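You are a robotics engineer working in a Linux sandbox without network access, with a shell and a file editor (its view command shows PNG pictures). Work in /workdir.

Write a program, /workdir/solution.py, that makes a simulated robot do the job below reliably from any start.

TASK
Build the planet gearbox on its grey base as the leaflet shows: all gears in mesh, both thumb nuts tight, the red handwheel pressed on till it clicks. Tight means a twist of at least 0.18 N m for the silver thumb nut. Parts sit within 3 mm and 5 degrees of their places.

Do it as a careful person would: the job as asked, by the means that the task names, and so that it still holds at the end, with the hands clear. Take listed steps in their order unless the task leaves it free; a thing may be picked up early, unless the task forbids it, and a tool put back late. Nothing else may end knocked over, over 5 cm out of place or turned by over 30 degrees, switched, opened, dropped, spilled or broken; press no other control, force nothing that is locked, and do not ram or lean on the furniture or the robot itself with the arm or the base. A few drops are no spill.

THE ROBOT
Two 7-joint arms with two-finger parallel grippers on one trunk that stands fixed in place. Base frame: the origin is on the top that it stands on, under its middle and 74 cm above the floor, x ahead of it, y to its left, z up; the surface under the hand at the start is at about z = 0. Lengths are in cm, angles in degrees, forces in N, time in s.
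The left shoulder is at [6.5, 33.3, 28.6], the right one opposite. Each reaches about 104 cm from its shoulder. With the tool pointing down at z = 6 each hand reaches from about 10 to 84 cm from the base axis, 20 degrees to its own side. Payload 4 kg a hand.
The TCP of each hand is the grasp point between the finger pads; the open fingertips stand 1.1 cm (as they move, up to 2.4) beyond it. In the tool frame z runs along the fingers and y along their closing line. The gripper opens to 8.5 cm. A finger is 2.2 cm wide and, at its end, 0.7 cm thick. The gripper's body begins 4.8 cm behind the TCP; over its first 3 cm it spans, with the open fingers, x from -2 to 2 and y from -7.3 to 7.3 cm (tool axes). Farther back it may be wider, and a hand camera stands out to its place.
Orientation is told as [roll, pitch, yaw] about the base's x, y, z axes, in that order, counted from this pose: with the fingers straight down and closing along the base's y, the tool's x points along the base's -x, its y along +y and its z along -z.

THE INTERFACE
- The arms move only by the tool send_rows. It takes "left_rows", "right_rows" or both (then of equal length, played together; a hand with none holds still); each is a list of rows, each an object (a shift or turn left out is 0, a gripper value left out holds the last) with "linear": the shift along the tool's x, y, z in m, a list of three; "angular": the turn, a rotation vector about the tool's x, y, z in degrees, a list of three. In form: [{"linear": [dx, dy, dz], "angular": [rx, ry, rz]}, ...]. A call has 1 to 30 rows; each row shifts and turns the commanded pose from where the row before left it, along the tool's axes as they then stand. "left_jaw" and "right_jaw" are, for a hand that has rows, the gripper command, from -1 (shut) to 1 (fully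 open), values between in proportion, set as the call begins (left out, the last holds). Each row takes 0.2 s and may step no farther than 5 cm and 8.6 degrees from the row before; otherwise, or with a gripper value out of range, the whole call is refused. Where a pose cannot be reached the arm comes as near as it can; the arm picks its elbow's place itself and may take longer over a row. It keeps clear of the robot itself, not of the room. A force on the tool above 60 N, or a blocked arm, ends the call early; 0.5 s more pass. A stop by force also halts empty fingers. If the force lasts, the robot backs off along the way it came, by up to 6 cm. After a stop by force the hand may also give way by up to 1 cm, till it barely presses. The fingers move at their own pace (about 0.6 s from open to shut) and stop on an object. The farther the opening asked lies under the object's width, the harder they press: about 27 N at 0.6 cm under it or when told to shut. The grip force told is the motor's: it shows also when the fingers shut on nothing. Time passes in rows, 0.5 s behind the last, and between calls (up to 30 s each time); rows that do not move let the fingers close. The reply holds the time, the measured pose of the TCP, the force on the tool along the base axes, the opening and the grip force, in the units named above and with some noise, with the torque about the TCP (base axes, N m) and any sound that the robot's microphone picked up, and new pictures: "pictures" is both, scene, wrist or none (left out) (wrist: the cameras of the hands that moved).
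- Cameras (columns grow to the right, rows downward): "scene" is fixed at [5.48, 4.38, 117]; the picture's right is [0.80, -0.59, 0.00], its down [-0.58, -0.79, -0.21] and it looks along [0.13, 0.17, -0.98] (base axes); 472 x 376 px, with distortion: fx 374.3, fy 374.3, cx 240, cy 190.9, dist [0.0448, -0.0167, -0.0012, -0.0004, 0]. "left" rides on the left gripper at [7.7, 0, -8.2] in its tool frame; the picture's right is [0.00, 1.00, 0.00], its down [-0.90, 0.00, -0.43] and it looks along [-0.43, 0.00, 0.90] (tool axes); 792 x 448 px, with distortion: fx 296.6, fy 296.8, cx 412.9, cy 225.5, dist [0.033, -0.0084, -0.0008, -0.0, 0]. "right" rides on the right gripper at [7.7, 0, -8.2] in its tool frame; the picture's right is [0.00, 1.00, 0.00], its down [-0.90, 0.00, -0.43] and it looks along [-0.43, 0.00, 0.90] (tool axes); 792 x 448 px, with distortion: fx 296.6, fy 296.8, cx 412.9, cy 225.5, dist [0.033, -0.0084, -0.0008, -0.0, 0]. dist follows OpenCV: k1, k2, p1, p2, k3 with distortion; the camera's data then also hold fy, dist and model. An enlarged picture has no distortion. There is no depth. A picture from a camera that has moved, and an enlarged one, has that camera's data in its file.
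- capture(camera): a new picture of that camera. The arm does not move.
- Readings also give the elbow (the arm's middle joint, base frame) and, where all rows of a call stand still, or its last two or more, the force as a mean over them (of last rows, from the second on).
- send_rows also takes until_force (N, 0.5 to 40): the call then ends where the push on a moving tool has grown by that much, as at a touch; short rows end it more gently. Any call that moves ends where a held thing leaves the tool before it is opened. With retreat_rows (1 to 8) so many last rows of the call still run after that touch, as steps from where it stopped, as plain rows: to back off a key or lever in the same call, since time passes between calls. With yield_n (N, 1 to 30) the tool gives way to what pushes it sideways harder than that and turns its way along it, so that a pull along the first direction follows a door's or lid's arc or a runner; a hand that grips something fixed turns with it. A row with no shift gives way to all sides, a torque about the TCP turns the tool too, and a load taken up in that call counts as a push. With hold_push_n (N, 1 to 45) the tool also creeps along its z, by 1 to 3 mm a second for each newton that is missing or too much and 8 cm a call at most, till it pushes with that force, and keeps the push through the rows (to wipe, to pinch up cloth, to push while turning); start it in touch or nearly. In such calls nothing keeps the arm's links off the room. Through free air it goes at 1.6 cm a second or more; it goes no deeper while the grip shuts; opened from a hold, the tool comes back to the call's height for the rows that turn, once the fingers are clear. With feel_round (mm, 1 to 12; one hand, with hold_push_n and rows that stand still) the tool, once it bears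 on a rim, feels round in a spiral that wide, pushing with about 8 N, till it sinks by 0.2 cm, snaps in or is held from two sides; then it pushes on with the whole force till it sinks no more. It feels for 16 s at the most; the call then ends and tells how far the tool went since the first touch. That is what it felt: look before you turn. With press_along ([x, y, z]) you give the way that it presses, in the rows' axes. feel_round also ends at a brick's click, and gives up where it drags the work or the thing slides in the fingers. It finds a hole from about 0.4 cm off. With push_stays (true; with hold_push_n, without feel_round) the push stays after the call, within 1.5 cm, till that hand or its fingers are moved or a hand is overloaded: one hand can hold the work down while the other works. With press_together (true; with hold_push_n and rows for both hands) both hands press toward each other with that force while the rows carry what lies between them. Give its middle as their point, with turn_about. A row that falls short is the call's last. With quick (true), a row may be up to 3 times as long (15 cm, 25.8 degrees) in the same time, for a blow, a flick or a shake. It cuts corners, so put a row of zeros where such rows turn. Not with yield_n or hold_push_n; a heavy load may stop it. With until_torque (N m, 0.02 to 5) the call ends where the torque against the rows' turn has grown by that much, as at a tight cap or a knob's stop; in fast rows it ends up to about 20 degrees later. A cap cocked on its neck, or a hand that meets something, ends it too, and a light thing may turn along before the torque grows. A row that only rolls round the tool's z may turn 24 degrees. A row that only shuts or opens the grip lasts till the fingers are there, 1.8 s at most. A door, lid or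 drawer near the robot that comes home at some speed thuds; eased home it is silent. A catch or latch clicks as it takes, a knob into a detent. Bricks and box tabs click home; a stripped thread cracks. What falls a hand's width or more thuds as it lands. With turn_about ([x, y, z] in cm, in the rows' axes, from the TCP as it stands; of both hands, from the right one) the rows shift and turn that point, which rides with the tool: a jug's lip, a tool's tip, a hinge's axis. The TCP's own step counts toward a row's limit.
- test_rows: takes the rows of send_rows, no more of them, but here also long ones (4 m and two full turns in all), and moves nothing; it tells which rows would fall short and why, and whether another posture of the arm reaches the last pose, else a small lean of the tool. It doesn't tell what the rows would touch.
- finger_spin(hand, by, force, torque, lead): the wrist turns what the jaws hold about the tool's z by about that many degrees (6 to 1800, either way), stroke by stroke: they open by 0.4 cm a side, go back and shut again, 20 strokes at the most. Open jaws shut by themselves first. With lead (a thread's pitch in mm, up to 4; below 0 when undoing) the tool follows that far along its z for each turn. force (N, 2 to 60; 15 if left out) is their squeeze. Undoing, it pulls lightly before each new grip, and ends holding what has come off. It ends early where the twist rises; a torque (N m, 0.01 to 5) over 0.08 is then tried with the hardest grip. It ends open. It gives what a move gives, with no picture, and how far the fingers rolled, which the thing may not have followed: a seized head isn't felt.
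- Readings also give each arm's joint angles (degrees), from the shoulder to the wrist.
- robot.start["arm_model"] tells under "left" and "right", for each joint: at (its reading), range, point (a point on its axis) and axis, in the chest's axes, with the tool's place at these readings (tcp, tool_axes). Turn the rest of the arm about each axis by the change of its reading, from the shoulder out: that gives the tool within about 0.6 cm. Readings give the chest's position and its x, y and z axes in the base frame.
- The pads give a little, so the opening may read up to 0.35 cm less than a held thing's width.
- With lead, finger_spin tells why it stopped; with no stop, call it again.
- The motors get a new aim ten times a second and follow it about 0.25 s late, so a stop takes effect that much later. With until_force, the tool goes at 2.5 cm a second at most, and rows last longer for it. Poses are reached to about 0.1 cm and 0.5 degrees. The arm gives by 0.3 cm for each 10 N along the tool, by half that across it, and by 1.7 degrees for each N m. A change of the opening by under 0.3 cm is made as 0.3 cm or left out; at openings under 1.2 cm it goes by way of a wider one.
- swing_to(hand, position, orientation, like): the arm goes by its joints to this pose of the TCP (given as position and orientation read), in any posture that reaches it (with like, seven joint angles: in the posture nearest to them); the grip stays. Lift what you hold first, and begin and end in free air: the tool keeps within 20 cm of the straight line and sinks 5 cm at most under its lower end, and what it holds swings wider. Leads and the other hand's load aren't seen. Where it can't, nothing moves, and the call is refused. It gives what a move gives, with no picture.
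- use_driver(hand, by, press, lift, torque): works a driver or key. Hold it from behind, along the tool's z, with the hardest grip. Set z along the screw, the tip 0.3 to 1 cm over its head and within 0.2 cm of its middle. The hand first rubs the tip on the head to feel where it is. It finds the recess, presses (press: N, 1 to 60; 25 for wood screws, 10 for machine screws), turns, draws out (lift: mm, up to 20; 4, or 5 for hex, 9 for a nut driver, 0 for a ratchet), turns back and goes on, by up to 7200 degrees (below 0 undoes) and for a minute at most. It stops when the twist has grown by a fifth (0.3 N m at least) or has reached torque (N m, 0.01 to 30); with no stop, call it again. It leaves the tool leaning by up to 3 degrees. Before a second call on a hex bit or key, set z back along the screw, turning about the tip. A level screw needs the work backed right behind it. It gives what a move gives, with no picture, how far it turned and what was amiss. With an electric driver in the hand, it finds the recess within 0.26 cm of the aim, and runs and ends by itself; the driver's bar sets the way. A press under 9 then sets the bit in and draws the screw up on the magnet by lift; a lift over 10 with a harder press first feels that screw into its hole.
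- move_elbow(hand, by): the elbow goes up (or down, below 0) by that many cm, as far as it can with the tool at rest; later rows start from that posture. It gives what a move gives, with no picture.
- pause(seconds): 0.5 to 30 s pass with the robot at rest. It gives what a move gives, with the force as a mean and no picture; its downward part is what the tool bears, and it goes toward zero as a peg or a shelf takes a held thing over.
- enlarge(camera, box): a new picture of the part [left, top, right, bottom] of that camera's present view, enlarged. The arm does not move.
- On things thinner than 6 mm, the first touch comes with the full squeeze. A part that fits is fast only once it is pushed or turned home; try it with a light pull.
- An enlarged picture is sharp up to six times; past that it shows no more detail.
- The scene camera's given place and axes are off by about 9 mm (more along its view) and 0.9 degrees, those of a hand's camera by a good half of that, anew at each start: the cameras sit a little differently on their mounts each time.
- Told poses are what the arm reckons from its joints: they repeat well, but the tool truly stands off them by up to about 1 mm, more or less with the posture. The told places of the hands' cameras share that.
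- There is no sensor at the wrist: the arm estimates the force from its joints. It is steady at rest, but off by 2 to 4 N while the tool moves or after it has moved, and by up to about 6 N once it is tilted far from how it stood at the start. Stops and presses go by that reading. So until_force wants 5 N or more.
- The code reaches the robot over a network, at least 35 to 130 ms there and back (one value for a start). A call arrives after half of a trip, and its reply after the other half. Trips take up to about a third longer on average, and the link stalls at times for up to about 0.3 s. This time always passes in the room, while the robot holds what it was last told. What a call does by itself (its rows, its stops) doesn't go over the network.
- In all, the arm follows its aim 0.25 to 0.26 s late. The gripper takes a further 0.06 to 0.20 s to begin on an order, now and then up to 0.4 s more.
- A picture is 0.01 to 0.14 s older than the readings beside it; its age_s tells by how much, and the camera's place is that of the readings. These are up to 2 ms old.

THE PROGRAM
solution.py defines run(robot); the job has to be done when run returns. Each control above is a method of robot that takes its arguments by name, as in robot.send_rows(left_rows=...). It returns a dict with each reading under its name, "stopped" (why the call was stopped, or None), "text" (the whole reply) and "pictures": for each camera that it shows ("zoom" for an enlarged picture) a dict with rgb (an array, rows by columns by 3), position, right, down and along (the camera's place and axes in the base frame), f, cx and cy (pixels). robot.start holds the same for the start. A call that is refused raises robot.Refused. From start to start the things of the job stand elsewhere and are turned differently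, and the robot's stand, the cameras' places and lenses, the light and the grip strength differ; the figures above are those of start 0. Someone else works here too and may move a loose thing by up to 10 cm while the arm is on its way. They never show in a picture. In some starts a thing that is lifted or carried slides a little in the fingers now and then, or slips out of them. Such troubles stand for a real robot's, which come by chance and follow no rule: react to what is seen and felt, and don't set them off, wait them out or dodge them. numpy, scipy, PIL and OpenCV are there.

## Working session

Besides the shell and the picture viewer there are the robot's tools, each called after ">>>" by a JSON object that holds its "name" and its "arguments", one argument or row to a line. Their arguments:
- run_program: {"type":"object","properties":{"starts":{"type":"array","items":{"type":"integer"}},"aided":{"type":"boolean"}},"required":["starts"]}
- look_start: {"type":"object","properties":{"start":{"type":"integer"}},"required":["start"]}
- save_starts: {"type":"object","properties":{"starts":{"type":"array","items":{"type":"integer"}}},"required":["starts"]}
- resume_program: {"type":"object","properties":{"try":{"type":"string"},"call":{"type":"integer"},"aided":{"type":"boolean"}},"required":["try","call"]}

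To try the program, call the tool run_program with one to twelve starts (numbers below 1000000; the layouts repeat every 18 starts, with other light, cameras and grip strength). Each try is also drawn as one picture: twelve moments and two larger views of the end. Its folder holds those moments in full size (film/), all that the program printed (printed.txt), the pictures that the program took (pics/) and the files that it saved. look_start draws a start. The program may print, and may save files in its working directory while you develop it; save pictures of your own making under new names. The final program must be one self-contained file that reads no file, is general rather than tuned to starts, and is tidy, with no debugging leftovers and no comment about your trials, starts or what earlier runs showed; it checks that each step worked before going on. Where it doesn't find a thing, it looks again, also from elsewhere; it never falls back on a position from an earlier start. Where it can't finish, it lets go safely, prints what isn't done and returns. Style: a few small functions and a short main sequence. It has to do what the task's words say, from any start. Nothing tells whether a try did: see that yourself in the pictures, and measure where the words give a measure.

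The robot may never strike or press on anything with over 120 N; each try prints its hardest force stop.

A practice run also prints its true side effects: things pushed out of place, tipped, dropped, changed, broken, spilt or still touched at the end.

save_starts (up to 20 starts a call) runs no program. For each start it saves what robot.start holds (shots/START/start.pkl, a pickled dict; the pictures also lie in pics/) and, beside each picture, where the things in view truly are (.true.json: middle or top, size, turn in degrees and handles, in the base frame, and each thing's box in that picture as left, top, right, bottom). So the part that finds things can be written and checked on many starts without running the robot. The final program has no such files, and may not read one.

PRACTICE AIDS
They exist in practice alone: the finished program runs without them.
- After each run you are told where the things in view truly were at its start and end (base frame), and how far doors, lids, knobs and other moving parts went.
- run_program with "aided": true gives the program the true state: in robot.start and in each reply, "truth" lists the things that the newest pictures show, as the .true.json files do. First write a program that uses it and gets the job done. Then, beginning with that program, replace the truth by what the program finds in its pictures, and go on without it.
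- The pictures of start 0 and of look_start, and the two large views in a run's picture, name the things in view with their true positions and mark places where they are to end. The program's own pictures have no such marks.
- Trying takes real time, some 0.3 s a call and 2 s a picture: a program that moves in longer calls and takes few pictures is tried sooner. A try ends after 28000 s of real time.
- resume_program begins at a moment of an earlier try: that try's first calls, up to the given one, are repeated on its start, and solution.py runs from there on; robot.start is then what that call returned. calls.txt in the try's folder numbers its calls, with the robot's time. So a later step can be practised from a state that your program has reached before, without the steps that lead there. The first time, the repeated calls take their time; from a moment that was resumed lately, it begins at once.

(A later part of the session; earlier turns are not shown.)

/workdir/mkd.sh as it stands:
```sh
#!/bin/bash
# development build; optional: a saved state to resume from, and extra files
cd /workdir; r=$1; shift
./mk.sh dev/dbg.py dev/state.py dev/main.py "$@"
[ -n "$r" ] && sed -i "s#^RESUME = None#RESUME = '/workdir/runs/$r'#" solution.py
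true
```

```bash
cd /workdir && cat src/f_parts.py src/g_grip.py
```

```text
# ---------------------------------------------------------------- finding the parts

@dataclass
class Kind:
    count: int
    period: float       # the turn after which it looks the same again; 0 if it is round
    two_way: bool       # whether either end may be up
    bands: list = ()    # where it is gripped, as (width, from, to): the first for its seat, the last to move it about
    tips: float = 0     # how far down it the fingertips may go at its seat
    level: float = 0    # how high over the base it comes to rest
    entry: float = 0    # how high over that it first meets the gearbox
    aside: float = 0    # how far from its axis it is gripped


KINDS = dict(
    axle=Kind(3, 0, True, [(1.2, 0.9, 3.7)], 2.2, -1.2, 1.2),
    sun=Kind(1, 30, False, [(1.2, 3, 6.2)], 3.6, -1, 1),
    planet=Kind(3, 30, False, [(2.08, 1.2, 2.4), (4.05, 0, 1.2)], 1.35, 0, 3.6),
    ring=Kind(1, 10, True, [(1.7, 0, 1.4)], 0.25, 0, 1.2, aside=6.05),
    spacer=Kind(2, 0, True, [(2, 0, 2.5)], 0.9, 0, 4.7),
    plate=Kind(1, 360, True, [(7.8, 0, 0.9)], 0.15, 2.5, 3, aside=0.9),
    bush=Kind(1, 0, False, [(2.6, 0.9, 1.7)], 1.08, 2.5, 3),
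    nut=Kind(2, 0, False, [(2.76, 0.6, 1.7)], 0.6, 4.1, 0.6),
    wheel=Kind(1, 0, False, [(4.34, 1, 2.15)], 1.1, 4.5, 1),
    holder=Kind(1, 360, True),
)
TINTS = dict(holder=(0.33, -0.23), plate=(-0.13, -0.01), ring=(0.19, -0.22), sun=(0.62, -0.41), wheel=(1.25, 0.02),
             planet=(-0.55, 0.5), bush=(0.27, -0.56))
GREYS = ("nut", "spacer", "axle")
SURE = 0.78


def grounded(solid, turn):
    """The pose of a solid, so turned, that rests on the bench with its middle over the origin."""
    pose = turn @ frame(-solid.middle)
    return up(-apply(pose, solid.rims)[:, 2].min()) @ pose


def stances(kind, leans):
    """Ways for a part to rest on the bench."""
    solid, period = SHAPES[kind], KINDS[kind].period
    turns = np.arange(0, period or 1, (30 if period == 360 else 12) / solid.radius)
    for lean in leans:
        for heading, turn in product(range(0, 360, 15), turns[::2]) if lean % 180 else product([0], turns):
            yield grounded(solid, spin(heading) @ pitch(lean) @ spin(turn))


def plausible(bench, view, part):
    """Whether a part could be there: it is not inside a fixture, and if its kind is grey, so is the picture of it."""
    column, row = np.clip(view.pixels(part.skin), 0, view.limit).astype(int).T
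    if part.kind in GREYS and norm(np.median(view.tones[row, column, 1:], axis=0)) > 0.42:
        return False
    return all(thing.solid.holds(apply(inv(thing.pose), part.skin), thing.solid.core).mean() < 0.12
               for thing in bench.things if thing.kind in FIXTURES)


def best_fit(views, kind, guesses, reach, leeway):
    """The pose within reach of the guesses that fits the pictures best, and its score."""
    solid = SHAPES[kind]
    tolerance = max(0.18, solid.size / 25)
    guesses = likely_poses(views[-1:], solid, guesses, grid(reach, reach / 18), tolerance, 12)
    if len(views) > 1:
        sight = unit(apply(guesses[0], solid.middle) - views[-1].pose[:3, 3])
        guesses = likely_poses(views, solid, guesses, grid(4 * leeway[2], 0.1, [sight]), tolerance, 12)
    guesses = likely_poses(views, solid, guesses, grid(reach / 4, reach / 40), tolerance / 2, 4)
    return max((refine(views, solid, guess, (*leeway, 5 * bool(KINDS[kind].period))) for guess in guesses), key=lambda fit: fit[1])


def recognise(bench, views, kinds, point, reach):
    """What the pictures most likely show about a point: a part that stands on the bench, or else one that leans, lies or has fallen on the base."""
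    def resting(kind, leans, floors, leeway):
        solid, pixel = SHAPES[kind], views[-1].pixels(point)
        steepest = 0 if solid.size > 5 else 90 if KINDS[kind].two_way else 180
        guesses = [frame((*views[-1].ground(pixel, floor + apply(pose, solid.middle)[2])[:2], floor)) @ pose
                   for floor in floors for pose in stances(kind, [lean for lean in leans if lean <= steepest])]
        pose, score = best_fit(views, kind, guesses, reach, leeway)
        return Thing(kind, pose, score=score * plausible(bench, views[-1], Thing(kind, pose)))

    standing = max((resting(kind, (0, 180), [0], (0.5, 0.5, 0.05, 0.03, 0.03, 0)) for kind in kinds), key=lambda thing: thing.score)
    if standing.score > 0.86:
        return standing
    floors = (0, 1.6, 3.4, 5.2) if norm((point - bench.base[:3, 3])[:2]) < 13 else [0]
    other = max((resting(kind, (0, 20, 38, 55, 72, 90, 108, 130, 155, 180), floors, (0.5, 0.5, 0.5, 8, 8, 8)) for kind in kinds),
                key=lambda thing: thing.score)
    log('  stances', standing.kind, round(float(standing.score), 2), other.kind, round(lean_of(other.pose)), round(float(other.score), 2))
    return other if other.score > standing.score + 0.1 else standing


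def patches(view, mask, height, least):
    """The middles of the patches of a mask that are at least so many square cm large."""
    _, _, sizes, middles = cv2.connectedComponentsWithStats(np.uint8(mask))
    points = view.ground(middles[1:], height)
    return [point for point, size in zip(points, sizes[1:, -1]) if size > least * view.scale(point) ** 2]


def suspects(bench, view):
    """Yields the places of a wide view that the known things do not explain, each with the kinds that it might be."""
    def is_new(point, kinds, apart):
        return all(norm((thing.middle - point)[:2]) > apart for thing in bench.things if thing.kind in kinds and thing.score > SURE)

    ground = view.ground(np.dstack(np.meshgrid(*map(np.arange, view.limit + 1)))[::3, ::3])
    shown = bench.within(ground, 1.2) & view.shows(ground.reshape(-1, 3)).reshape(ground.shape[:2])
    shown = widen(~shown.repeat(3, 0).repeat(3, 1), 6)[:len(view.rgb), :len(view.rgb[0])] == 0
    if shown.mean() < 0.05:
        return
    tints = cv2.GaussianBlur(view.tones[..., 1:], (0, 0), 1.5)
    tints -= np.median(tints[shown], axis=0)
    unlike = np.array([norm(tints - tint, axis=2) / (0.4 * norm(tint) + 0.02) for tint in TINTS.values()])
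    for kind, own in zip(TINTS, unlike):
        for point in patches(view, shown & (own < 1) & (own == unlike.min(0)), 1.2, SHAPES[kind].radius ** 2 / 7):
            if bench.lacks(kind) and is_new(point, [kind], 3):
                yield point, [kind]
    view.disregard([thing for thing in bench.things if thing.score > SURE], 8)
    for point in patches(view, widen(shown & (view.edge_field()[0] > 0.025), 2), 1.5, 1.5):
        if any(map(bench.lacks, GREYS)) and is_new(point, GREYS, 1.5):
            yield point, list(filter(bench.lacks, GREYS))


def viewpoints(bench, hand, point, back):
    """Tool poses from which the camera sees a point, the handiest first."""
    obstacles, now = bench.obstacles(hand), hand.posture(hand.pose)[5]
    options = []
    for heading, tilt, more in product(range(0, 360, 20), (0, 20, -20, 35, -35), (0, 4)):
        pose = tool_pose(point, heading, tilt) @ up(-back - more)
        swivel, *_, roll = hand.posture(pose)
        options.append((20 * abs(tilt) + 60 * more + 30 * max(0, abs(swivel) - 85) + abs(roll - now), pose))
    for _, pose in sorted(options, key=lambda option: option[0]):
        eye = (pose @ hand.mount)[:3, 3]
        if bench.allows(hand, pose, hand.gap, obstacles, 1.5) and not any(thing.hides([point], eye)[0] for thing in bench.tall()):
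            yield pose


def handier(bench, point):
    return sorted(bench.hands, key=lambda hand: norm((point - hand.shoulder)[:2]) + 18 * parked(hand))


def look_over(bench, point, back):
    """Looks at the bench round a point with the handier hand, and notes what is there. Returns the view, if there is one."""
    for hand in handier(bench, point):
        if visit(bench, hand, viewpoints(bench, hand, point, back)):
            view = hand.look(point, back + 4, bench.tall())
            for place, kinds in suspects(bench, view):
                size = max(SHAPES[kind].size for kind in kinds)
                close = hand.look(place, 2.5 * size + 3, [thing for thing in bench.things if thing.kind in FIXTURES])
                close.disregard([thing for thing in bench.things if thing.score > SURE], int(0.2 * close.scale(place)))
                thing = recognise(bench, [close], kinds, place, 1.2 + size / 2)
                log('SEEN', thing.kind, thing.middle, round(lean_of(thing.pose)), round(float(thing.score), 2))
                if thing.score > (0.68 if thing.kind in GREYS else 0.55):
                    bench.note(thing)
            return view
    return None


def search(bench, kinds, back):
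    """Looks the bench over from back cm away, beginning where a part was last seen, until no part of these kinds is missing."""
    spots = bench.spots(4, 3)
    spots = spots[room_round(spots, bench.tall()) > 2]
    spots = spots[np.argsort(norm(spots - bench.last_seen, axis=1))]
    while len(spots) and any(map(bench.lacks, kinds)):
        view = look_over(bench, spots[norm(spots - spots[0], axis=1) < 0.7 * back].mean(0), back)
        spots = spots[~((norm(spots - spots[0], axis=1) < 5) | (view is not None and view.shows(spots, 40)))]


def look_at(bench, hand, part):
    return hand.look(part.middle, 2 * part.solid.size + 3, bench.screens(part))


def measure(bench, part, hand, hover):
    """Looks at a part from the side and then from the hover pose (or from any two sides), and corrects its pose."""
    hand = hand or handier(bench, part.middle)[0]
    back = 6 + part.solid.size
    hover = next(viewpoints(bench, hand, part.middle, back + 4), hand.pose) if hover is None else hover
    roll = hand.posture(hover)[5]
    sides = (pose for pose in viewpoints(bench, hand, part.middle, back) if 60 < abs(hand.posture(pose)[5] - roll) < 130)
    views = [look_at(bench, hand, part)] if visit(bench, hand, sides) else []
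    travel(bench, hand, hover)
    found = recognise(bench, views + [look_at(bench, hand, part)], [part.kind], part.middle, 1.6)
    log('MEASURE', part.kind, found.middle, round(lean_of(found.pose), 1), round(float(found.score), 2), 'moved', found.middle - part.middle, len(views))
    if found.score < 0.6:
        bench.forget(part)
        raise Trouble(f"a {part.kind} is not where it was")
    part.pose, part.score = found.pose, 1


# ---------------------------------------------------------------- choosing a grip

@dataclass
class Plan:
    hand: Hand
    tool: np.ndarray
    width: float
    gap: float
    cost: float
    direct: bool = False


def grips(part, band, side, tilt, lean):
    """Tool poses all round a part, each with the length of the band that lies between the pads.

    The fingertips stay off what it rests on, now and when it is put down so far leaning (None: in its seat).
    """
    kind, (width, low, high) = KINDS[part.kind], band
    aim = tool_pose((kind.aside, 0, (low + high) / 2), side, tilt)
    shifts = grid(1.5, 0.06, [(1, 0, 0), (0, 0, 1)])
    line = apply(inv(aim), [(kind.aside, 0, z) for z in np.linspace(low, high, 40)]) - shifts[:, None]
    covered = (high - low) * ((abs(line[..., 0]) < 0.8) & (line[..., 2] < -0.05)).mean(1)
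    corners = apply(aim, shifts[:, None] + list(product((-1.1, 1.1), (-width / 2 - 0.8, width / 2 + 0.8), [0])))
    upward = (spin(side) @ pitch(np.sign(tilt) * (lean or 0)))[:3, 2]
    lowest = kind.tips if lean is None else (part.solid.skin @ upward).min() + 0.15
    merit = (covered > 0.45) * ((corners @ upward).min(1) > lowest) * (covered - 0.2 * norm(shifts, axis=1) + 1)
    floor = max(0, part.skin[:, 2].min()) + 0.14
    for turn in dict(plate=[0], ring=range(5, 360, 10)).get(part.kind, bearing(part.pose[2]) + np.arange(0, 360, 15)):
        pose = part.pose @ spin(turn)
        if lean_of(pose @ aim @ DOWN) < 66:
            merits = merit * (apply(pose, corners)[..., 2].min(1) > floor)
            tool = pose @ aim @ frame(shifts[merits.argmax()]) @ up(-fingertip(width))
            if merits.any() and from_boxes(hand_boxes(width + 0.2), apply(inv(tool), part.skin)) > -0.06:
                yield tool, covered[merits.argmax()]


def strain(bench, hand, tool, gap, obstacles, least=0.12):
    """How awkward it is to bring the hand down to a tool pose; infinite if it is out of reach or has less than the least room."""
    slack, room = min(hand.slack(up(height) @ tool) for height in (0, 6)), 1.2
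    for height in (0, 1.5, 3, 6):
        if slack > 1 and room > least:
            room = min(room, bench.clearance(hand, up(height) @ tool, gap, obstacles))
    if slack <= 1 or room <= least:
        return np.inf
    return 10 / (room - least + 0.12) + 40 / min(slack, 12) + lean_of(tool @ DOWN) / 2 + abs(hand.posture(tool)[[1, 5]]).sum() / 100


def ranked_goals(bench, hand, held, width, goals, but=(), least=0.12):
    """The goal poses that a hand can bring a part to, as (cost, goal), the best first; held is its pose in the tool frame."""
    obstacles = bench.obstacles(hand, but)
    costs = [strain(bench, hand, goal @ inv(held), min(width + 0.8, OPEN), obstacles, least) for goal in goals]
    return [(costs[k], goals[k]) for k in np.argsort(costs) if costs[k] < np.inf]


def free_places(bench, part, held, lean):
    """Poses for a part, so far leaning and with the fingers level, in a few roomy places that are nearby and in easy reach."""
    spots = bench.spots(4, 10)
    room = room_round(spots, [thing for thing in bench.things if thing is not part]) - part.solid.size
    awkward = sum(abs(norm((spots - hand.shoulder)[:, :2], axis=1) - 48) > 19 for hand in bench.hands)
    cost, places = norm(spots - part.middle, axis=1) / 12 + 3 * awkward - np.minimum(room, 7) + 100 * (room < 2.5), []
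    stance = min((pitch(angle) @ spin(90 - bearing(held[1])) for angle in (lean, -lean)), key=lambda pose: (pose @ inv(held))[2, 2])
    for _ in range(4):
        spot = spots[cost.argmin()]
        cost[norm(spots - spot, axis=1) < 7] += 10
        places += [frame(spot) @ spin(heading) @ grounded(part.solid, stance) for heading in range(0, 360, 20)]
    return places


def plan_grip(bench, part, hands, lean=None, goals=None):
    """The best way to grip a part so that it can go to one of the goal poses, or be put down so far leaning; or None."""
    kind, plans = KINDS[part.kind], []
    band, slants = (kind.bands[0], (0, 12, -12, 24, -24)) if goals else (kind.bands[-1], range(-60, 61, 10))
    tilts = {wrap(sign * (lean or 0) + slant) for sign in (1, -1) for slant in slants}
    for tilt in sorted(tilts, key=lambda tilt: np.hypot(abs(tilt) - (lean or 0), abs(tilt) - lean_of(part.pose))):
        for side in (90, -90) if kind.aside else [0]:
            tools = list(grips(part, band, side, tilt, lean))
            for hand in hands:
                obstacles = bench.obstacles(hand, but=[part])
                options = [Plan(hand, tool, band[0], gap, strain(bench, hand, tool, gap, obstacles) + 4 / covered + extra, bool(goals))
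                           for tool, covered in tools for gap, extra in ((min(band[0] + 1.6, OPEN), 0), (band[0] + 0.7, 8))]
                for plan in sorted((option for option in options if option.cost < np.inf), key=lambda option: option.cost)[:1]:
                    held = inv(plan.tool) @ part.pose
                    ends = ranked_goals(bench, hand, held, plan.width, goals or free_places(bench, part, held, lean), [part])
                    plans += [replace(plan, cost=plan.cost + cost + 3 * parked(hand)) for cost, _ in ends[:1]]
        if any(plan.cost < 42 + abs(abs(tilt) - (lean or 0)) + abs(abs(tilt) - lean_of(part.pose)) for plan in plans):
            break
    return min(plans, key=lambda plan: plan.cost, default=None)


def resting_leans(kind):
    """How a part may be put down: standing if that can be done, else lying."""
    return [0] + [180] * KINDS[kind].two_way + [105 if kind == "sun" else 90] * (not KINDS[kind].aside)


def choose_grip(bench, part, goals, hands):
    """A grip that brings a part straight to its seat, or else to a free place; or None."""
    plan = plan_grip(bench, part, hands, goals=goals) if lean_of(part.pose) < 8 else None
    for lean in resting_leans(part.kind):
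        plan = plan or plan_grip(bench, part, hands, lean)
    return plan


# ---------------------------------------------------------------- taking up and putting down

def holds(hand):
    return -0.45 < hand.gap - hand.width < 0.3


def check_load(hand):
    """Looks how the part sits in the fingers. Its distance from the camera is left as it is, unless it has slid."""
    load = hand.load
    if not holds(hand):
        raise Trouble(f"the {load.kind} has slipped")
    view = hand.look(apply(hand.pose, load.middle), 2 * load.solid.size + 2)
    tool, large, toothed = hand.pose, load.solid.size > 5, bool(KINDS[load.kind].period)
    held, pinch = tool @ load.pose, tool @ up(fingertip(hand.gap) - 0.6)
    pose, score = refine([view], load.solid, held, (0.1 * large, 0.1, 0.1, large / 2, large, 0, 3 * toothed), tool)
    log('LOAD', load.kind, (inv(tool) @ pose)[:3, 3], 'change', (inv(tool) @ pose - load.pose)[:3, 3], turn_of(inv(held) @ pose), round(float(score), 2))
    guesses = [pinch @ pitch(tilt) @ spin(turn) @ inv(pinch) @ held
               for tilt in range(-36, 37, 4) for turn in range(-15 * toothed, 15 * toothed + 1, 3)]
    guesses = likely_poses([view], load.solid, guesses, grid(1.2, 0.06, tool[:3, [1, 2]].T), 0.08, 5)
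    slid, better = max((refine([view], load.solid, guess, (0.15, 0.1, 0.3, large / 2, 3, 0, 3 * toothed), tool) for guess in [pose] + guesses),
                       key=lambda fit: fit[1])
    if better > score + 0.07:
        log('SLID', 'change', (inv(tool) @ slid - load.pose)[:3, 3], turn_of(inv(tool) @ slid @ inv(load.pose)), round(float(better), 2))
        pose, score = slid, better
    if score > 0.55:
        load.pose = inv(tool) @ pose


def above(part, plan):
    """The plan's tool pose, raised till the fingertips are clear of the part."""
    return up(part.skin[:, 2].max() + 1.8 - apply(plan.tool, (0, 0, fingertip(plan.gap)))[2]) @ plan.tool


def pick(bench, part, plan):
    hand = plan.hand
    hand.set_gap(plan.gap)
    travel(bench, hand, above(part, plan))
    bench.forget(part)
    for height, step in ((0.6, 0.5), (0, 0.3)):
        if hand.move(up(height) @ plan.tool, step=step, until_force=10)["stopped"]:
            raise Trouble(f"the fingers met something at the {part.kind}")
    held, hand.width = inv(hand.pose) @ part.pose, plan.width
    hand.set_gap(0)
    if not holds(hand):
        hand.set_gap(plan.gap)
        raise Trouble(f"the fingers did not get the {part.kind}")
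    hand.load = Thing(part.kind, held)
    hand.move(up(2) @ hand.pose, step=0.7)
    check_load(hand)


def draw_out(bench, part):
    """Draws a part that cannot be gripped a little way into the open, with the shut fingertips on its top."""
    skin, ways = part.skin, at_height(polar(1, np.arange(0, 360, 20)), 0)
    others = [thing for thing in bench.things if thing is not part and thing.skin[:, 2].max() > skin[:, 2].min() + 0.5]
    way = max(ways, key=lambda way: sum(room_round(skin + far * way, others).min() + min(bench.from_walls(skin + far * way), 10) / far
                                        for far in (1, 2, 4)))
    top = skin[skin[:, 2] > skin[:, 2].max() - 0.1].mean(0) + 0.3 * way
    tools = [tool_pose(top, heading, tilt) @ up(-fingertip(0)) for heading in range(0, 360, 30) for tilt in (0, 20, -20)]
    cost, hand, tool = min(((sum(strain(bench, hand, frame(far * way) @ tool, 0, bench.obstacles(hand, [part])) for far in (0, 4)), hand, tool)
                            for hand in bench.hands for tool in tools), key=lambda option: option[0])
    log('DRAW', part.kind, top, way, round(cost, 1))
    if cost < np.inf:
        hand.set_gap(0)
        travel(bench, hand, up(2) @ tool)
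        bench.forget(part)
        hand.move(up(-0.4) @ tool, step=0.15, until_force=5)
        hand.move(frame(4 * way) @ hand.pose, step=0.3, hold_push_n=5)
        hand.move(up(4) @ hand.pose, step=0.8)


def fetch(bench, kind, goals, attempt):
    """Picks up a part of the kind, and returns the plan of its grip."""
    search(bench, [kind], 28 - 4 * (attempt % 3))
    for part in sorted(bench.loose(kind), key=lambda thing: norm(thing.middle - goals[0][:3, 3]) + 100 * (thing.score < SURE)):
        plan = choose_grip(bench, part, goals, bench.hands)
        if plan:
            plan.hand.set_gap(plan.gap)
        measure(bench, part, plan and plan.hand, plan and above(part, plan))
        plan = plan and choose_grip(bench, part, goals, [plan.hand]) or choose_grip(bench, part, goals, bench.hands)
        if plan:
            log('PLAN', kind, plan.hand.name, plan.hand.posture(plan.tool), round(lean_of(plan.tool @ DOWN)), round(plan.gap, 1), round(plan.cost), plan.direct)
            pick(bench, part, plan)
            return plan
    for part in bench.loose(kind)[:1]:
        part.score = 0
        draw_out(bench, part)
    raise Trouble(f"no {kind} is to be found where it can be gripped")


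def let_go(bench, hand):
    load, hand.load = hand.load, None
    bench.last_seen = apply(hand.pose, load.middle)
    hand.set_gap(min(hand.width + 0.8, OPEN))
    hand.move(up(5) @ hand.pose, step=0.8)


def resting_place(bench, hand):
    """A free place for the held part: where it stands, or else where it lies so that it can be stood up next."""
    kind, held = hand.load.kind, hand.load.pose
    for lean in resting_leans(kind):
        places = [up(1) @ place for place in free_places(bench, Thing(kind, hand.pose @ held), held, lean)]
        places = [up(-1) @ place for _, place in ranked_goals(bench, hand, held, hand.width, places, least=0.8)]
        for place in places:
            if lean % 180 == 0 or place is places[-1] or plan_grip(bench, Thing(kind, place), bench.hands, 0):
                return place
    raise Trouble(f"there is no place to put the {kind} down")


def set_aside(bench, hand):
    load, place = hand.load, resting_place(bench, hand)
    log('ASIDE', load.kind, place[:3, 3], round(lean_of(place)), hand.posture(place @ inv(load.pose)))
    travel(bench, hand, up(2) @ place @ inv(load.pose))
    if holds(hand):
        check_load(hand)
    hand.move(up(0.8) @ place @ inv(load.pose), step=0.4, until_force=8)
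    hand.move(up(-0.3) @ place @ inv(load.pose), step=0.12, until_force=5)
    let_go(bench, hand)
    bench.note(Thing(load.kind, place))


def empty_hands(bench):
    """Puts down what a hand still holds, or notes where it was lost."""
    for hand in bench.hands:
        if hand.load and hand.gap > 0.5:
            set_aside(bench, hand)
        elif hand.load:
            let_go(bench, hand)
```

```bash
cd /workdir && cat src/h_fit.py src/i_main.py dev/dbg.py dev/state.py dev/main.py dev/fake.py /tmp/t11.py
```

```text
# ---------------------------------------------------------------- fitting

ATTEMPTS = 14
NUT_DOWN, LEAD, TWIST = 3.4, 1.25, 0.35


def mesh_turn(bench, kind):
    """The turn at which a gear's teeth fall between those of the gears that are there."""
    suns, planets = ([bearing((inv(bench.base) @ gear.pose)[:, 0]) for gear in bench.fitted(name)] for name in ("sun", "planet"))
    if kind == "planet":
        return 15 - suns[0]
    return bearing(polar(1, 12 * np.array(planets)).sum(0)) / 36 if kind == "ring" else 0


def seats(bench, base, kind, place):
    """All the poses that put a part in its place on the base."""
    turns = mesh_turn(bench, kind) + np.arange(0, 360, KINDS[kind].period or 15)
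    return [base @ frame((*place, KINDS[kind].level)) @ spin(turn) for turn in turns]


def hover(bench, hand, goals):
    """Brings the held part just over its seat, and returns the seat."""
    load, entry = hand.load, KINDS[hand.load.kind].entry
    for _ in range(3):
        ends = ranked_goals(bench, hand, load.pose, hand.width, goals, least=-0.3)
        if not ends or lean_of(load.pose @ DOWN) > 36:
            raise Trouble(f"the {load.kind} sits too badly in the fingers")
        goal = ends[0][1]
        tool = goal @ inv(load.pose)
        travel(bench, hand, up(entry + 2) @ tool)
        check_load(hand)
        if norm((goal @ inv(load.pose) - tool)[:3, 3]) < 0.6:
            break
    for height in (0.9, 0.5, 0.25):
        hand.move(up(entry + height) @ goal @ inv(load.pose), step=0.4, until_force=10)
    log('   off', (hand.pose @ load.pose - goal)[:3, 3], turn_of(inv(goal) @ hand.pose @ load.pose))
    return goal


def press(hand, force, **options):
    """Pushes the held part straight down."""
    return hand.send([{}] * 8, hold_push_n=force, press_along=(-hand.pose[2, :3]).tolist(), **options)


def wiggle(hand):
    """Turns the held part to and fro about its axis under a light push."""
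    part, held = hand.pose @ hand.load.pose, hand.load.pose
    turns = np.sin(np.radians(np.arange(18, 361, 18))) * 25 / hand.load.solid.radius
    hand.follow([part @ spin(turn) @ inv(held) for turn in turns], hold_push_n=6, press_along=(-hand.pose[2, :3]).tolist())


def sink(hand, goal):
    """Lowers the held part into its seat, feeling for the way where it catches; tells whether it got there."""
    def height():
        if not holds(hand):
            raise Trouble(f"the {hand.load.kind} has slipped")
        log('   height', (hand.pose @ hand.load.pose - goal)[:3, 3], turn_of(inv(goal) @ hand.pose @ hand.load.pose))
        return (hand.pose @ hand.load.pose - goal)[2, 3]

    hand.move(up(-0.25) @ goal @ inv(hand.load.pose), step=0.15, until_force=6)
    for way in ("press", "press", "feel", "press", "wiggle", "press"):
        if height() < (0.15 if way == "press" else 0.35):
            return True
        if way == "wiggle":
            wiggle(hand)
        else:
            press(hand, 8, **{"feel_round": 3} if way == "feel" else {})
    return height() < 0.35


def put(bench, hand, goals):
    """Puts the held part in its seat and lets go; the handwheel is pressed till it clicks."""
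    kind = hand.load.kind
    for _ in range(2):
        goal = hover(bench, hand, goals)
        hand.heard = ""
        if sink(hand, goal):
            for force in (20, 28, 36) if kind == "wheel" else ():
                if not clicked(hand):
                    press(hand, force)
            if kind != "wheel" or clicked(hand):
                return let_go(bench, hand)
        hand.move(up(KINDS[kind].entry + 1.5) @ goal @ inv(hand.load.pose), step=0.5, until_force=20)
    raise Trouble(f"the {kind} does not go into its seat")


def clicked(hand):
    return "snap" in hand.heard or "click" in hand.heard


def seen_at(bench, hand, kind, seat):
    """The part that the hand's camera sees in a seat, or None."""
    part = Thing(kind, seat, fitted=True)
    screens = [thing for thing in bench.screens(part) if thing.kind != kind or norm(thing.middle - part.middle) > 1]
    view = hand.look(part.middle, 2 * part.solid.size + 3, screens)
    period = KINDS[kind].period % 360
    guess = likely_poses([view], part.solid, [seat @ spin(turn) for turn in np.arange(0, period or 1, 2)], grid(0.1, 0.05), 0.08, 1)[0]
    sight = spin(bearing(view.pose[:3, 3] - part.middle))
    part.pose, score = refine([view], part.solid, guess, (0, 0.1, 0.3, 0.3, 0.3, 0, 3 * bool(KINDS[kind].period)), sight)
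    log('SEAT', kind, (part.pose - seat)[:3, 3], turn_of(inv(seat) @ part.pose), round(float(score), 2))
    return part if score > 0.55 and norm((part.pose - seat)[:3, 3]) < 0.35 else None


def inspect(bench, kind, place, level):
    """Looks, from up to three sides, whether a part sits in its place; notes it there if so."""
    hand = min(bench.hands, key=parked)
    seat = hand.base @ frame((*place, level))
    for attempt in range(3):
        roll = hand.posture(hand.pose)[5]
        sides = (pose for pose in viewpoints(bench, hand, seat[:3, 3], 13) if abs(hand.posture(pose)[5] - roll) > 70)
        near = attempt == 0 and norm((hand.pose - seat)[:3, 3]) < 15
        part = (near or visit(bench, hand, sides)) and seen_at(bench, hand, kind, seat)
        if part:
            part.pose = bench.base @ frame((*place, level)) @ spin(bearing((inv(seat) @ part.pose)[:, 0]))
            bench.things = [thing for thing in bench.things if thing.kind != kind or norm(thing.middle - part.middle) > 1] + [part]
            return True
    return False


def install(bench, kind, place=(0, 0)):
    """Fetches a part and puts it in its place, again and again until it is seen there."""
    for attempt in range(ATTEMPTS):
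        try:
            empty_hands(bench)
            goals = seats(bench, bench.base, kind, place)
            if attempt and norm((bench.last_seen - goals[0][:3, 3])[:2]) < 2 and inspect(bench, kind, place, KINDS[kind].level):
                return
            plan = fetch(bench, kind, goals, attempt)
            if plan.direct:
                put(bench, plan.hand, seats(bench, plan.hand.base, kind, place))
        except Trouble as trouble:
            log('TROUBLE', trouble)
            back_off(bench)
    raise Trouble(f"a {kind} could not be fitted")


def back_off(bench):
    for hand in bench.hands:
        if not parked(hand):
            hand.move(up(4) @ hand.pose, step=0.8, until_force=20)


def read_teeth(bench):
    """Looks again how the gears that are in place stand turned."""
    for gear in bench.fitted("sun") + bench.fitted("planet"):
        inspect(bench, gear.kind, apply(inv(bench.base), gear.pose[:3, 3])[:2], KINDS[gear.kind].level)


def turn_nut(bench, place, by):
    """Spins the nut on a stud with the fingers, and returns why that stopped, if it did."""
    width = KINDS["nut"].bands[0][0]
    gap = width + 1.2
    at = (*place, NUT_DOWN + 0.9 + fingertip(gap))
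    plans = [Plan(hand, tool, width, gap, strain(bench, hand, tool, gap, bench.obstacles(hand, bench.fitted("nut"))) + 10 * parked(hand))
             for hand in bench.hands for tool in [hand.base @ tool_pose(at, heading) for heading in range(0, 360, 30)]]
    plan = min(plans, key=lambda plan: plan.cost)
    hand = plan.hand
    hand.set_gap(gap)
    travel(bench, hand, up(4) @ plan.tool)
    for height in (2, 0.5, 0):
        if hand.move(up(height) @ plan.tool, step=0.5, until_force=10)["stopped"]:
            raise Trouble("the fingers met something at the nut")
    reply = hand.call("finger_spin", hand=hand.name, by=by, lead=float(np.sign(by) * LEAD), torque=TWIST)
    hand.set_gap(gap)
    hand.move(up(4) @ hand.pose, step=0.8)
    hand.move(up(5) @ plan.tool)
    hand.call("move_elbow", hand=hand.name, by=20)
    return reply["stopped"] or ""


def tighten(bench, place):
    """Screws a nut down until the twist tells that it is tight, and looks that it is down on the plate."""
    for _ in range(8):
        try:
            why = turn_nut(bench, place, 1800)
            if "torque asked for" in why or "too hard" in why:
                if inspect(bench, "nut", place, NUT_DOWN):
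                    return
                turn_nut(bench, place, -400)
        except Trouble as trouble:
            log('TROUBLE', trouble)
            back_off(bench)
    raise Trouble("a nut could not be tightened")


# ---------------------------------------------------------------- the job

def survey(robot):
    """Finds the base, the leaflet and the parts."""
    readings = dict(robot.start)
    hands = [Hand(robot, name, readings) for name in ("left", "right")]
    bench = Bench(hands, find_base(hands))
    for hand in hands[::-1]:
        calibrate(bench, hand)
    find_leaflet(bench)
    bench.last_seen = apply(bench.base, (0, 200, 0))
    search(bench, KINDS, 28)
    return bench


def fit_gear(bench, kind, place=(0, 0)):
    read_teeth(bench)
    install(bench, kind, place)


STEPS = [*[("axle", install, "axle", place) for place in AXLE_SEATS],
         ("sun gear", install, "sun"),
         *[("planet gear", fit_gear, "planet", place) for place in AXLE_SEATS],
         ("ring gear", fit_gear, "ring"),
         *[("spacer", install, "spacer", place) for place in STUD_SEATS],
         ("bridge plate", install, "plate"),
         ("collar bush", install, "bush"),
         *[step for place in STUD_SEATS for step in (("thumb nut", install, "nut", place), ("tightening it", tighten, place))],
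         ("handwheel", install, "wheel")]


def stand_clear(bench):
    """Puts down what is still held and lifts both hands away."""
    for _ in range(3):
        try:
            empty_hands(bench)
            for hand in bench.hands:
                if not parked(hand):
                    park(bench, hand)
            return
        except Trouble:
            back_off(bench)


def run(robot):
    bench, steps = None, list(STEPS)
    try:
        bench = survey(robot)
        while steps:
            _, step, *details = steps[0]
            step(bench, *details)
            steps.pop(0)
        print("The gearbox is built.")
    except Trouble as trouble:
        print(f"Stopped: {trouble}. Not done: {', '.join(name for name, *_ in steps)}.")
    if bench:
        stand_clear(bench)


# ---- development only
import pickle as _pk, time as _tm, sys as _sys
np.set_printoptions(suppress=True, precision=2, linewidth=200)
_LOG = open('log.txt', 'w', buffering=1)
_N = [0, 0]
def log(*a):
    print(*a, file=_LOG)
_B = []
_binit = Bench.__init__
def _binit2(self, *a):
    _binit(self, *a); _B[:] = [self]
Bench.__init__ = _binit2
_look, _call = Hand.look, Hand.call
def _look2(self, point, size, screens=()):
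    v = _look(self, point, size, screens)
    _N[0] += 1
    v.id = _N[0]
    pic = dict(self.readings['pictures']['zoom'])
    pic['rgb'] = cv2.imencode('.png', pic['rgb'][..., ::-1])[1]
    _pk.dump(dict(pic=pic, err=self.mount_error, tool=self.pose, gap=self.gap, hand=self.name, point=np.array(point), size=size, base=self.base,
                  screens=[(t.kind, t.pose) for t in screens], things=[(t.kind, t.pose, t.fitted, t.score) for b in _B for t in b.things], load=self.load and (self.load.kind, self.load.pose), who=_sys._getframe(1).f_code.co_name), open(f'v{_N[0]:03d}.pkl', 'wb'))
    log(f'  look v{_N[0]:03d}', self.name, _sys._getframe(1).f_code.co_name, np.array(point), size)
    return v
def _call2(self, control, **a):
    r = _call(self, control, **a)
    _N[1] += 1
    if control not in ('enlarge', 'pause', 'test_rows', 'capture') or (control == 'pause' and a['seconds'] != 0.5):
        n = self.name
        opts = {k: (np.round(v, 2).tolist() if not isinstance(v, str) else v) for k, v in a.items() if not k.endswith('_rows') and k not in ('hand', 'like', 'position', 'orientation')}
        known = ('t', 'stopped', 'text', 'pictures', 'truth')
        extra = {k: v for k, v in r.items() if k not in known and 'went since' not in k and 'stopped' not in k and not k.startswith(('left_', 'right_', 'chest', 'left joints', 'right joints'))}
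        log(f'    #{_N[1]} {r["t"]} {n[0]} {control[:5]}{len(a.get(n+"_rows", []))}', opts or '', r[n + '_position'], r[n + '_orientation'], 'F', r.get(n + '_mean force', r[n + '_wrist_force']), 'g', r[n + '_finger_gap'], r[n + '_grip_force'],
            'j', np.round(r[n + '_joint angles']).astype(int).tolist(), r['stopped'] or '', extra or '')
    return r
Hand.look, Hand.call = _look2, _call2


def save(bench, tag):
    hs = [{k: v for k, v in h.__dict__.items() if k not in ('robot', 'readings', 'load')} for h in bench.hands]
    td = lambda t: dict(kind=t.kind, pose=t.pose, fitted=t.fitted, score=t.score)
    loads = [h.load and td(h.load) for h in bench.hands]
    extra = {k: v for k, v in bench.__dict__.items() if k not in ('hands', 'things')}
    _pk.dump((hs, loads, extra, [td(t) for t in bench.things], _N), open(f's_{tag}.pkl', 'wb'))
    log('SAVE', tag, 'call', _N[1])


def restore(robot, path):
    hs, loads, extra, things, n = _pk.load(open(path, 'rb'))
    _N[:] = n
    readings, hands = dict(robot.start), []
    for d, l in zip(hs, loads):
        h = Hand.__new__(Hand); h.__dict__.update(d, robot=robot, readings=readings, load=l and Thing(**l)); hands.append(h)
    bench = Bench.__new__(Bench); bench.__dict__.update(extra, hands=hands, things=[Thing(**t) for t in things])
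    _B[:] = [bench]
    return bench




RESUME = None
_survey = survey
def _wrap(k, name, step, *details):
    def f(bench, *d):
        log('=====', k, name, 'cpu', round(_tm.process_time()), 'wall', round(_tm.time() - _T0))
        step(bench, *d)
        save(bench, str(k))
    return (name, f, *details)
_T0 = _tm.time()
STEPS = [_wrap(k, *s) for k, s in enumerate(STEPS)]
def survey(robot):
    if RESUME:
        return restore(robot, RESUME)
    bench = _survey(robot)
    for h in bench.hands: log('CAL', h.base[:3, 3], turn_of(h.base), h.mount_error[:3, 3], turn_of(h.mount_error))
    log('COUNT', {k: len(bench.loose(k)) for k in KINDS if len(bench.loose(k)) != KINDS[k].count}, 'odd', [(t.kind, t.middle.round(1).tolist(), round(lean_of(t.pose)), round(float(t.score), 2)) for t in bench.things if t.kind in KINDS and (lean_of(t.pose) > 1 or t.score < SURE)])
    save(bench, 'scan')
    return bench
#TAIL
if RESUME and RESUME.split('s_')[-1][:-4].isdigit(): STEPS = STEPS[int(RESUME.split('s_')[-1][:-4]) + 1:]
"""Kinematics-only stand-in for the robot, to test the planner."""
from dv import *
import dv
G = dv.__dict__
class Fake:
    class Refused(Exception): pass
    def __init__(s, n=0):
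        s.start = pickle.load(open(f'/workdir/shots/{n}/start.pkl', 'rb')); s.hands = {}; s.trace = []; s.width = 0
    def put(s, name, pose):
        s.trace.append((name, pose))
        e = Rotation.from_matrix((pose @ spin(180) @ DOWN)[:3, :3]).as_euler('xyz', degrees=True)
        return {f'{name}_position': pose[:3, 3].copy(), f'{name}_orientation': e, 'stopped': None, 'heard': 'snap'}
    def swing_to(s, hand, position, orientation, like):
        return s.put(hand, frame(position, Rotation.from_euler('xyz', orientation, degrees=True).as_rotvec(degrees=True)) @ DOWN @ spin(180))
    def send_rows(s, **a):
        n = 'left' if 'left_rows' in a else 'right'; p = s.hands[n].pose
        for r in a[n + '_rows']: p = p @ frame(100 * np.array(r.get('linear', (0, 0, 0))), r.get('angular', (0, 0, 0)))
        r = s.put(n, p)
        if n + '_jaw' in a: r[n + '_finger_gap'] = (a[n + '_jaw'] + 1) * OPEN / 2 or s.width
        return r
    def finger_spin(s, **a): return dict(stopped='torque asked for')
    def move_elbow(s, **a): return dict(stopped=None)
def world(n, base, things):
    r = Fake(n); rd = dict(r.start); hands = [Hand(r, k, rd) for k in ('left', 'right')]; r.hands = {h.name: h for h in hands}
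    b = Bench(hands, base); b.things = things; b.robot = r
    for h in hands:
        h.base = base; rd.update(r.put(h.name, tool_pose((36, .75 * h.shoulder[1], 38), 0)))
    return b
def saved(path):
    hs, loads, extra, things, _ = pickle.load(open('/workdir/runs/' + path, 'rb'))
    return world(0, extra['base'], [Thing(**t) for t in things])
def measure(bench, part, hand, hover):
    if hand:
        roll = hand.posture(hover)[5]
        visit(bench, hand, (pose for pose in viewpoints(bench, hand, part.middle, 6 + part.solid.size) if 60 < abs(hand.posture(pose)[5] - roll) < 130))
        travel(bench, hand, hover)
    part.score = 1
_pick = pick
def pick(bench, part, plan):
    bench.robot.width = plan.width; _pick(bench, part, plan)
G.update(measure=measure, pick=pick, check_load=lambda hand: None, search=lambda *a: None,
         seen_at=lambda bench, hand, kind, seat: Thing(kind, seat, fitted=True))
def why(bench, hand, tool, gap, but=()):
    out = [round(min(hand.slack(up(h) @ tool) for h in (0, 6)))]
    rooms = [(round(min(bench.clearance(hand, up(h) @ tool, gap, t.skin) for h in (0, 1.5, 3, 6)), 2), t.kind) for t in bench.things if t not in but]
    return out + [min(rooms), round(bench.clearance(hand, tool, gap, np.zeros((0, 3))), 2)]
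import sys; sys.path.insert(0,'/workdir/dev')
from fake import *
def lg(*a):
    if a[0] in ('PLAN','ASIDE','TROUBLE','DETOUR','DRAW'): print('  ',*[np.round(x) if isinstance(x,np.ndarray) else x for x in a])
G['log']=lg
for path,kind,place in (('022_start0/s_2.pkl','sun',(0,0)),('022_start14/s_2.pkl','sun',(0,0)),('022_start8/s_2.pkl','sun',(0,0)),('022_start7/s_5.pkl','planet',AXLE_SEATS[2]),('022_start5/s_10.pkl','bush',(0,0))):
    b=saved(path); t=time.time(); print(path)
    try: install(b,kind,place)
    except Trouble as e: print('FAIL',e)
    print('   time',round(time.time()-t,1))
```

```bash
cd /workdir && ./mkd.sh && ls shots && cat dev/dv.py && cat shots/0/pics/*scene*.true.json | head -c 1200
```

```text
1539 solution.py
0
1
10
11
12
13
14
15
16
17
2
3
4
5
6
7
8
9
import sys,pickle,glob,time,json,os
_src=''.join(open(f).read() for f in sorted(glob.glob('/workdir/src/[a-z]_*.py')))
exec(compile(_src,'sol','exec'))
log=print
from PIL import Image
np.set_printoptions(suppress=True,precision=2,linewidth=170)
def draw(v,items,s=1,text=''):
    im=cv2.resize(np.clip(v.rgb*1.25,0,255).astype(np.uint8),None,fx=s,fy=s,interpolation=cv2.INTER_AREA if s<1 else cv2.INTER_CUBIC)
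    for solid,pose in items:
        for u in v.edges_of(solid,pose)[1]:
            cv2.circle(im,(int(round((u[0]+.5)*s-.5)),int(round((u[1]+.5)*s-.5))),1 if s>=1 else 0,(0,255,0),-1)
    cv2.putText(im,text,(3,14),0,.5,(255,255,0)); return im
def tile(ims,cols,out='/tmp/a.png'):
    h=max(i.shape[0] for i in ims);w=max(i.shape[1] for i in ims); W=np.zeros((h*((len(ims)+cols-1)//cols),w*cols,3),np.uint8)
    for k,i in enumerate(ims): W[k//cols*h:k//cols*h+i.shape[0],k%cols*w:k%cols*w+i.shape[1]]=i
    Image.fromarray(W).save(out)
def load(f,err=None):
    d=pickle.load(open(f,'rb')); pic=dict(d['pic']); pic['rgb']=cv2.imdecode(pic['rgb'],1)[...,::-1].copy()
    sc=[Thing(n,p) for n,p in d['screens'] if n]
    v=View(pic,d['err'] if err is None else err,[Thing('fingers',d['tool'],solid=fingers_solid(d['gap']))]+sc); v.d=d; return v
_NAMES = dict(axle='steel axle', sun='sun gear', planet='planet gear', ring='ring gear', spacer='black spacer', plate='bridge plate', bush='collar bush', nut='silver thumb nut', wheel='handwheel', holder='axle holder', leaflet='gearbox leaflet')
def truth(s):
    out=[]
    for f in glob.glob(f'/workdir/shots/{s}/pics/*.true.json'):
        for t in json.load(open(f))['things']:
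            for k,n in _NAMES.items():
                if n in t['name'] and not any(o.kind==k and norm(o.c-t['centre'])<1 for o in out):
                    pose=frame((*t['centre'][:2],0))@spin(t['yaw']+90)
                    if k=='plate': pose=pose@frame((-.9,0,0))
                    if k=='leaflet': pose=pose@frame(turn=(90,0,0))
                    th=Thing(k,pose); th.c=np.array(t['centre']); th.tilt=t['tilt']; out.append(th)
    return out
def scans(run):
    return [v for v in map(load,sorted(glob.glob(f'/workdir/runs/{run}/v*.pkl'))) if v.d['who'] in ('look_down','look_over') and v.d['size']>22 and v.d['size'] in (24,32)]
{"time_s": 0.0, "things": [{"name": "steel axle", "centre": [50.5, -24.2, 2.3], "size": [1.2, 1.2, 4.6], "yaw": -122.0, "tilt": 0, "foot_top_z": [0.0, 4.6], "box": [417, 250, 428, 255]}, {"name": "steel axle", "centre": [16.9, -3.7, 2.3], "size": [1.2, 1.2, 4.6], "yaw": 143.0, "tilt": 0, "foot_top_z": [0.0, 4.6], "box": [287, 262, 293, 267]}, {"name": "blue planet gear", "centre": [14.6, 63.3, 1.2], "size": [4.1, 4.1, 2.4], "yaw": 115.0, "tilt": 0, "foot_top_z": [0.0, 2.4], "box": [154, 96, 167, 109]}, {"name": "steel axle", "centre": [37.7, 2.1, 2.3], "size": [1.2, 1.2, 4.6], "yaw": -12.0, "tilt": 0, "foot_top_z": [0.0, 4.6], "box": [329, 205, 336, 211]}, {"name": "blue planet gear", "centre": [47.5, 57.0, 1.2], "size": [4.1, 4.1, 2.4], "yaw": -158.0, "tilt": 0, "foot_top_z": [0.0, 2.4], "box": [246, 56, 255, 69]}, {"name": "orange sun gear", "centre": [48.6, 14.8, 1.8], "size": [4.1, 4.1, 6.5], "yaw": 64.0, "tilt": 100, "foot_top_z": [-1.2, 4.8], "box": [324, 149, 342, 166]}, {"name": "plywood ring gear", "centre": [30.8, 47.0, 0.7], "size": [13.8, 13.6, 1.4], "yaw": -118.0, "tilt": 0, "foot_top_z": [0.0, 1.4]}, {"name": "clear bridge plate",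 "centre": [44.5, -4.4, 0.5], "size": 
```

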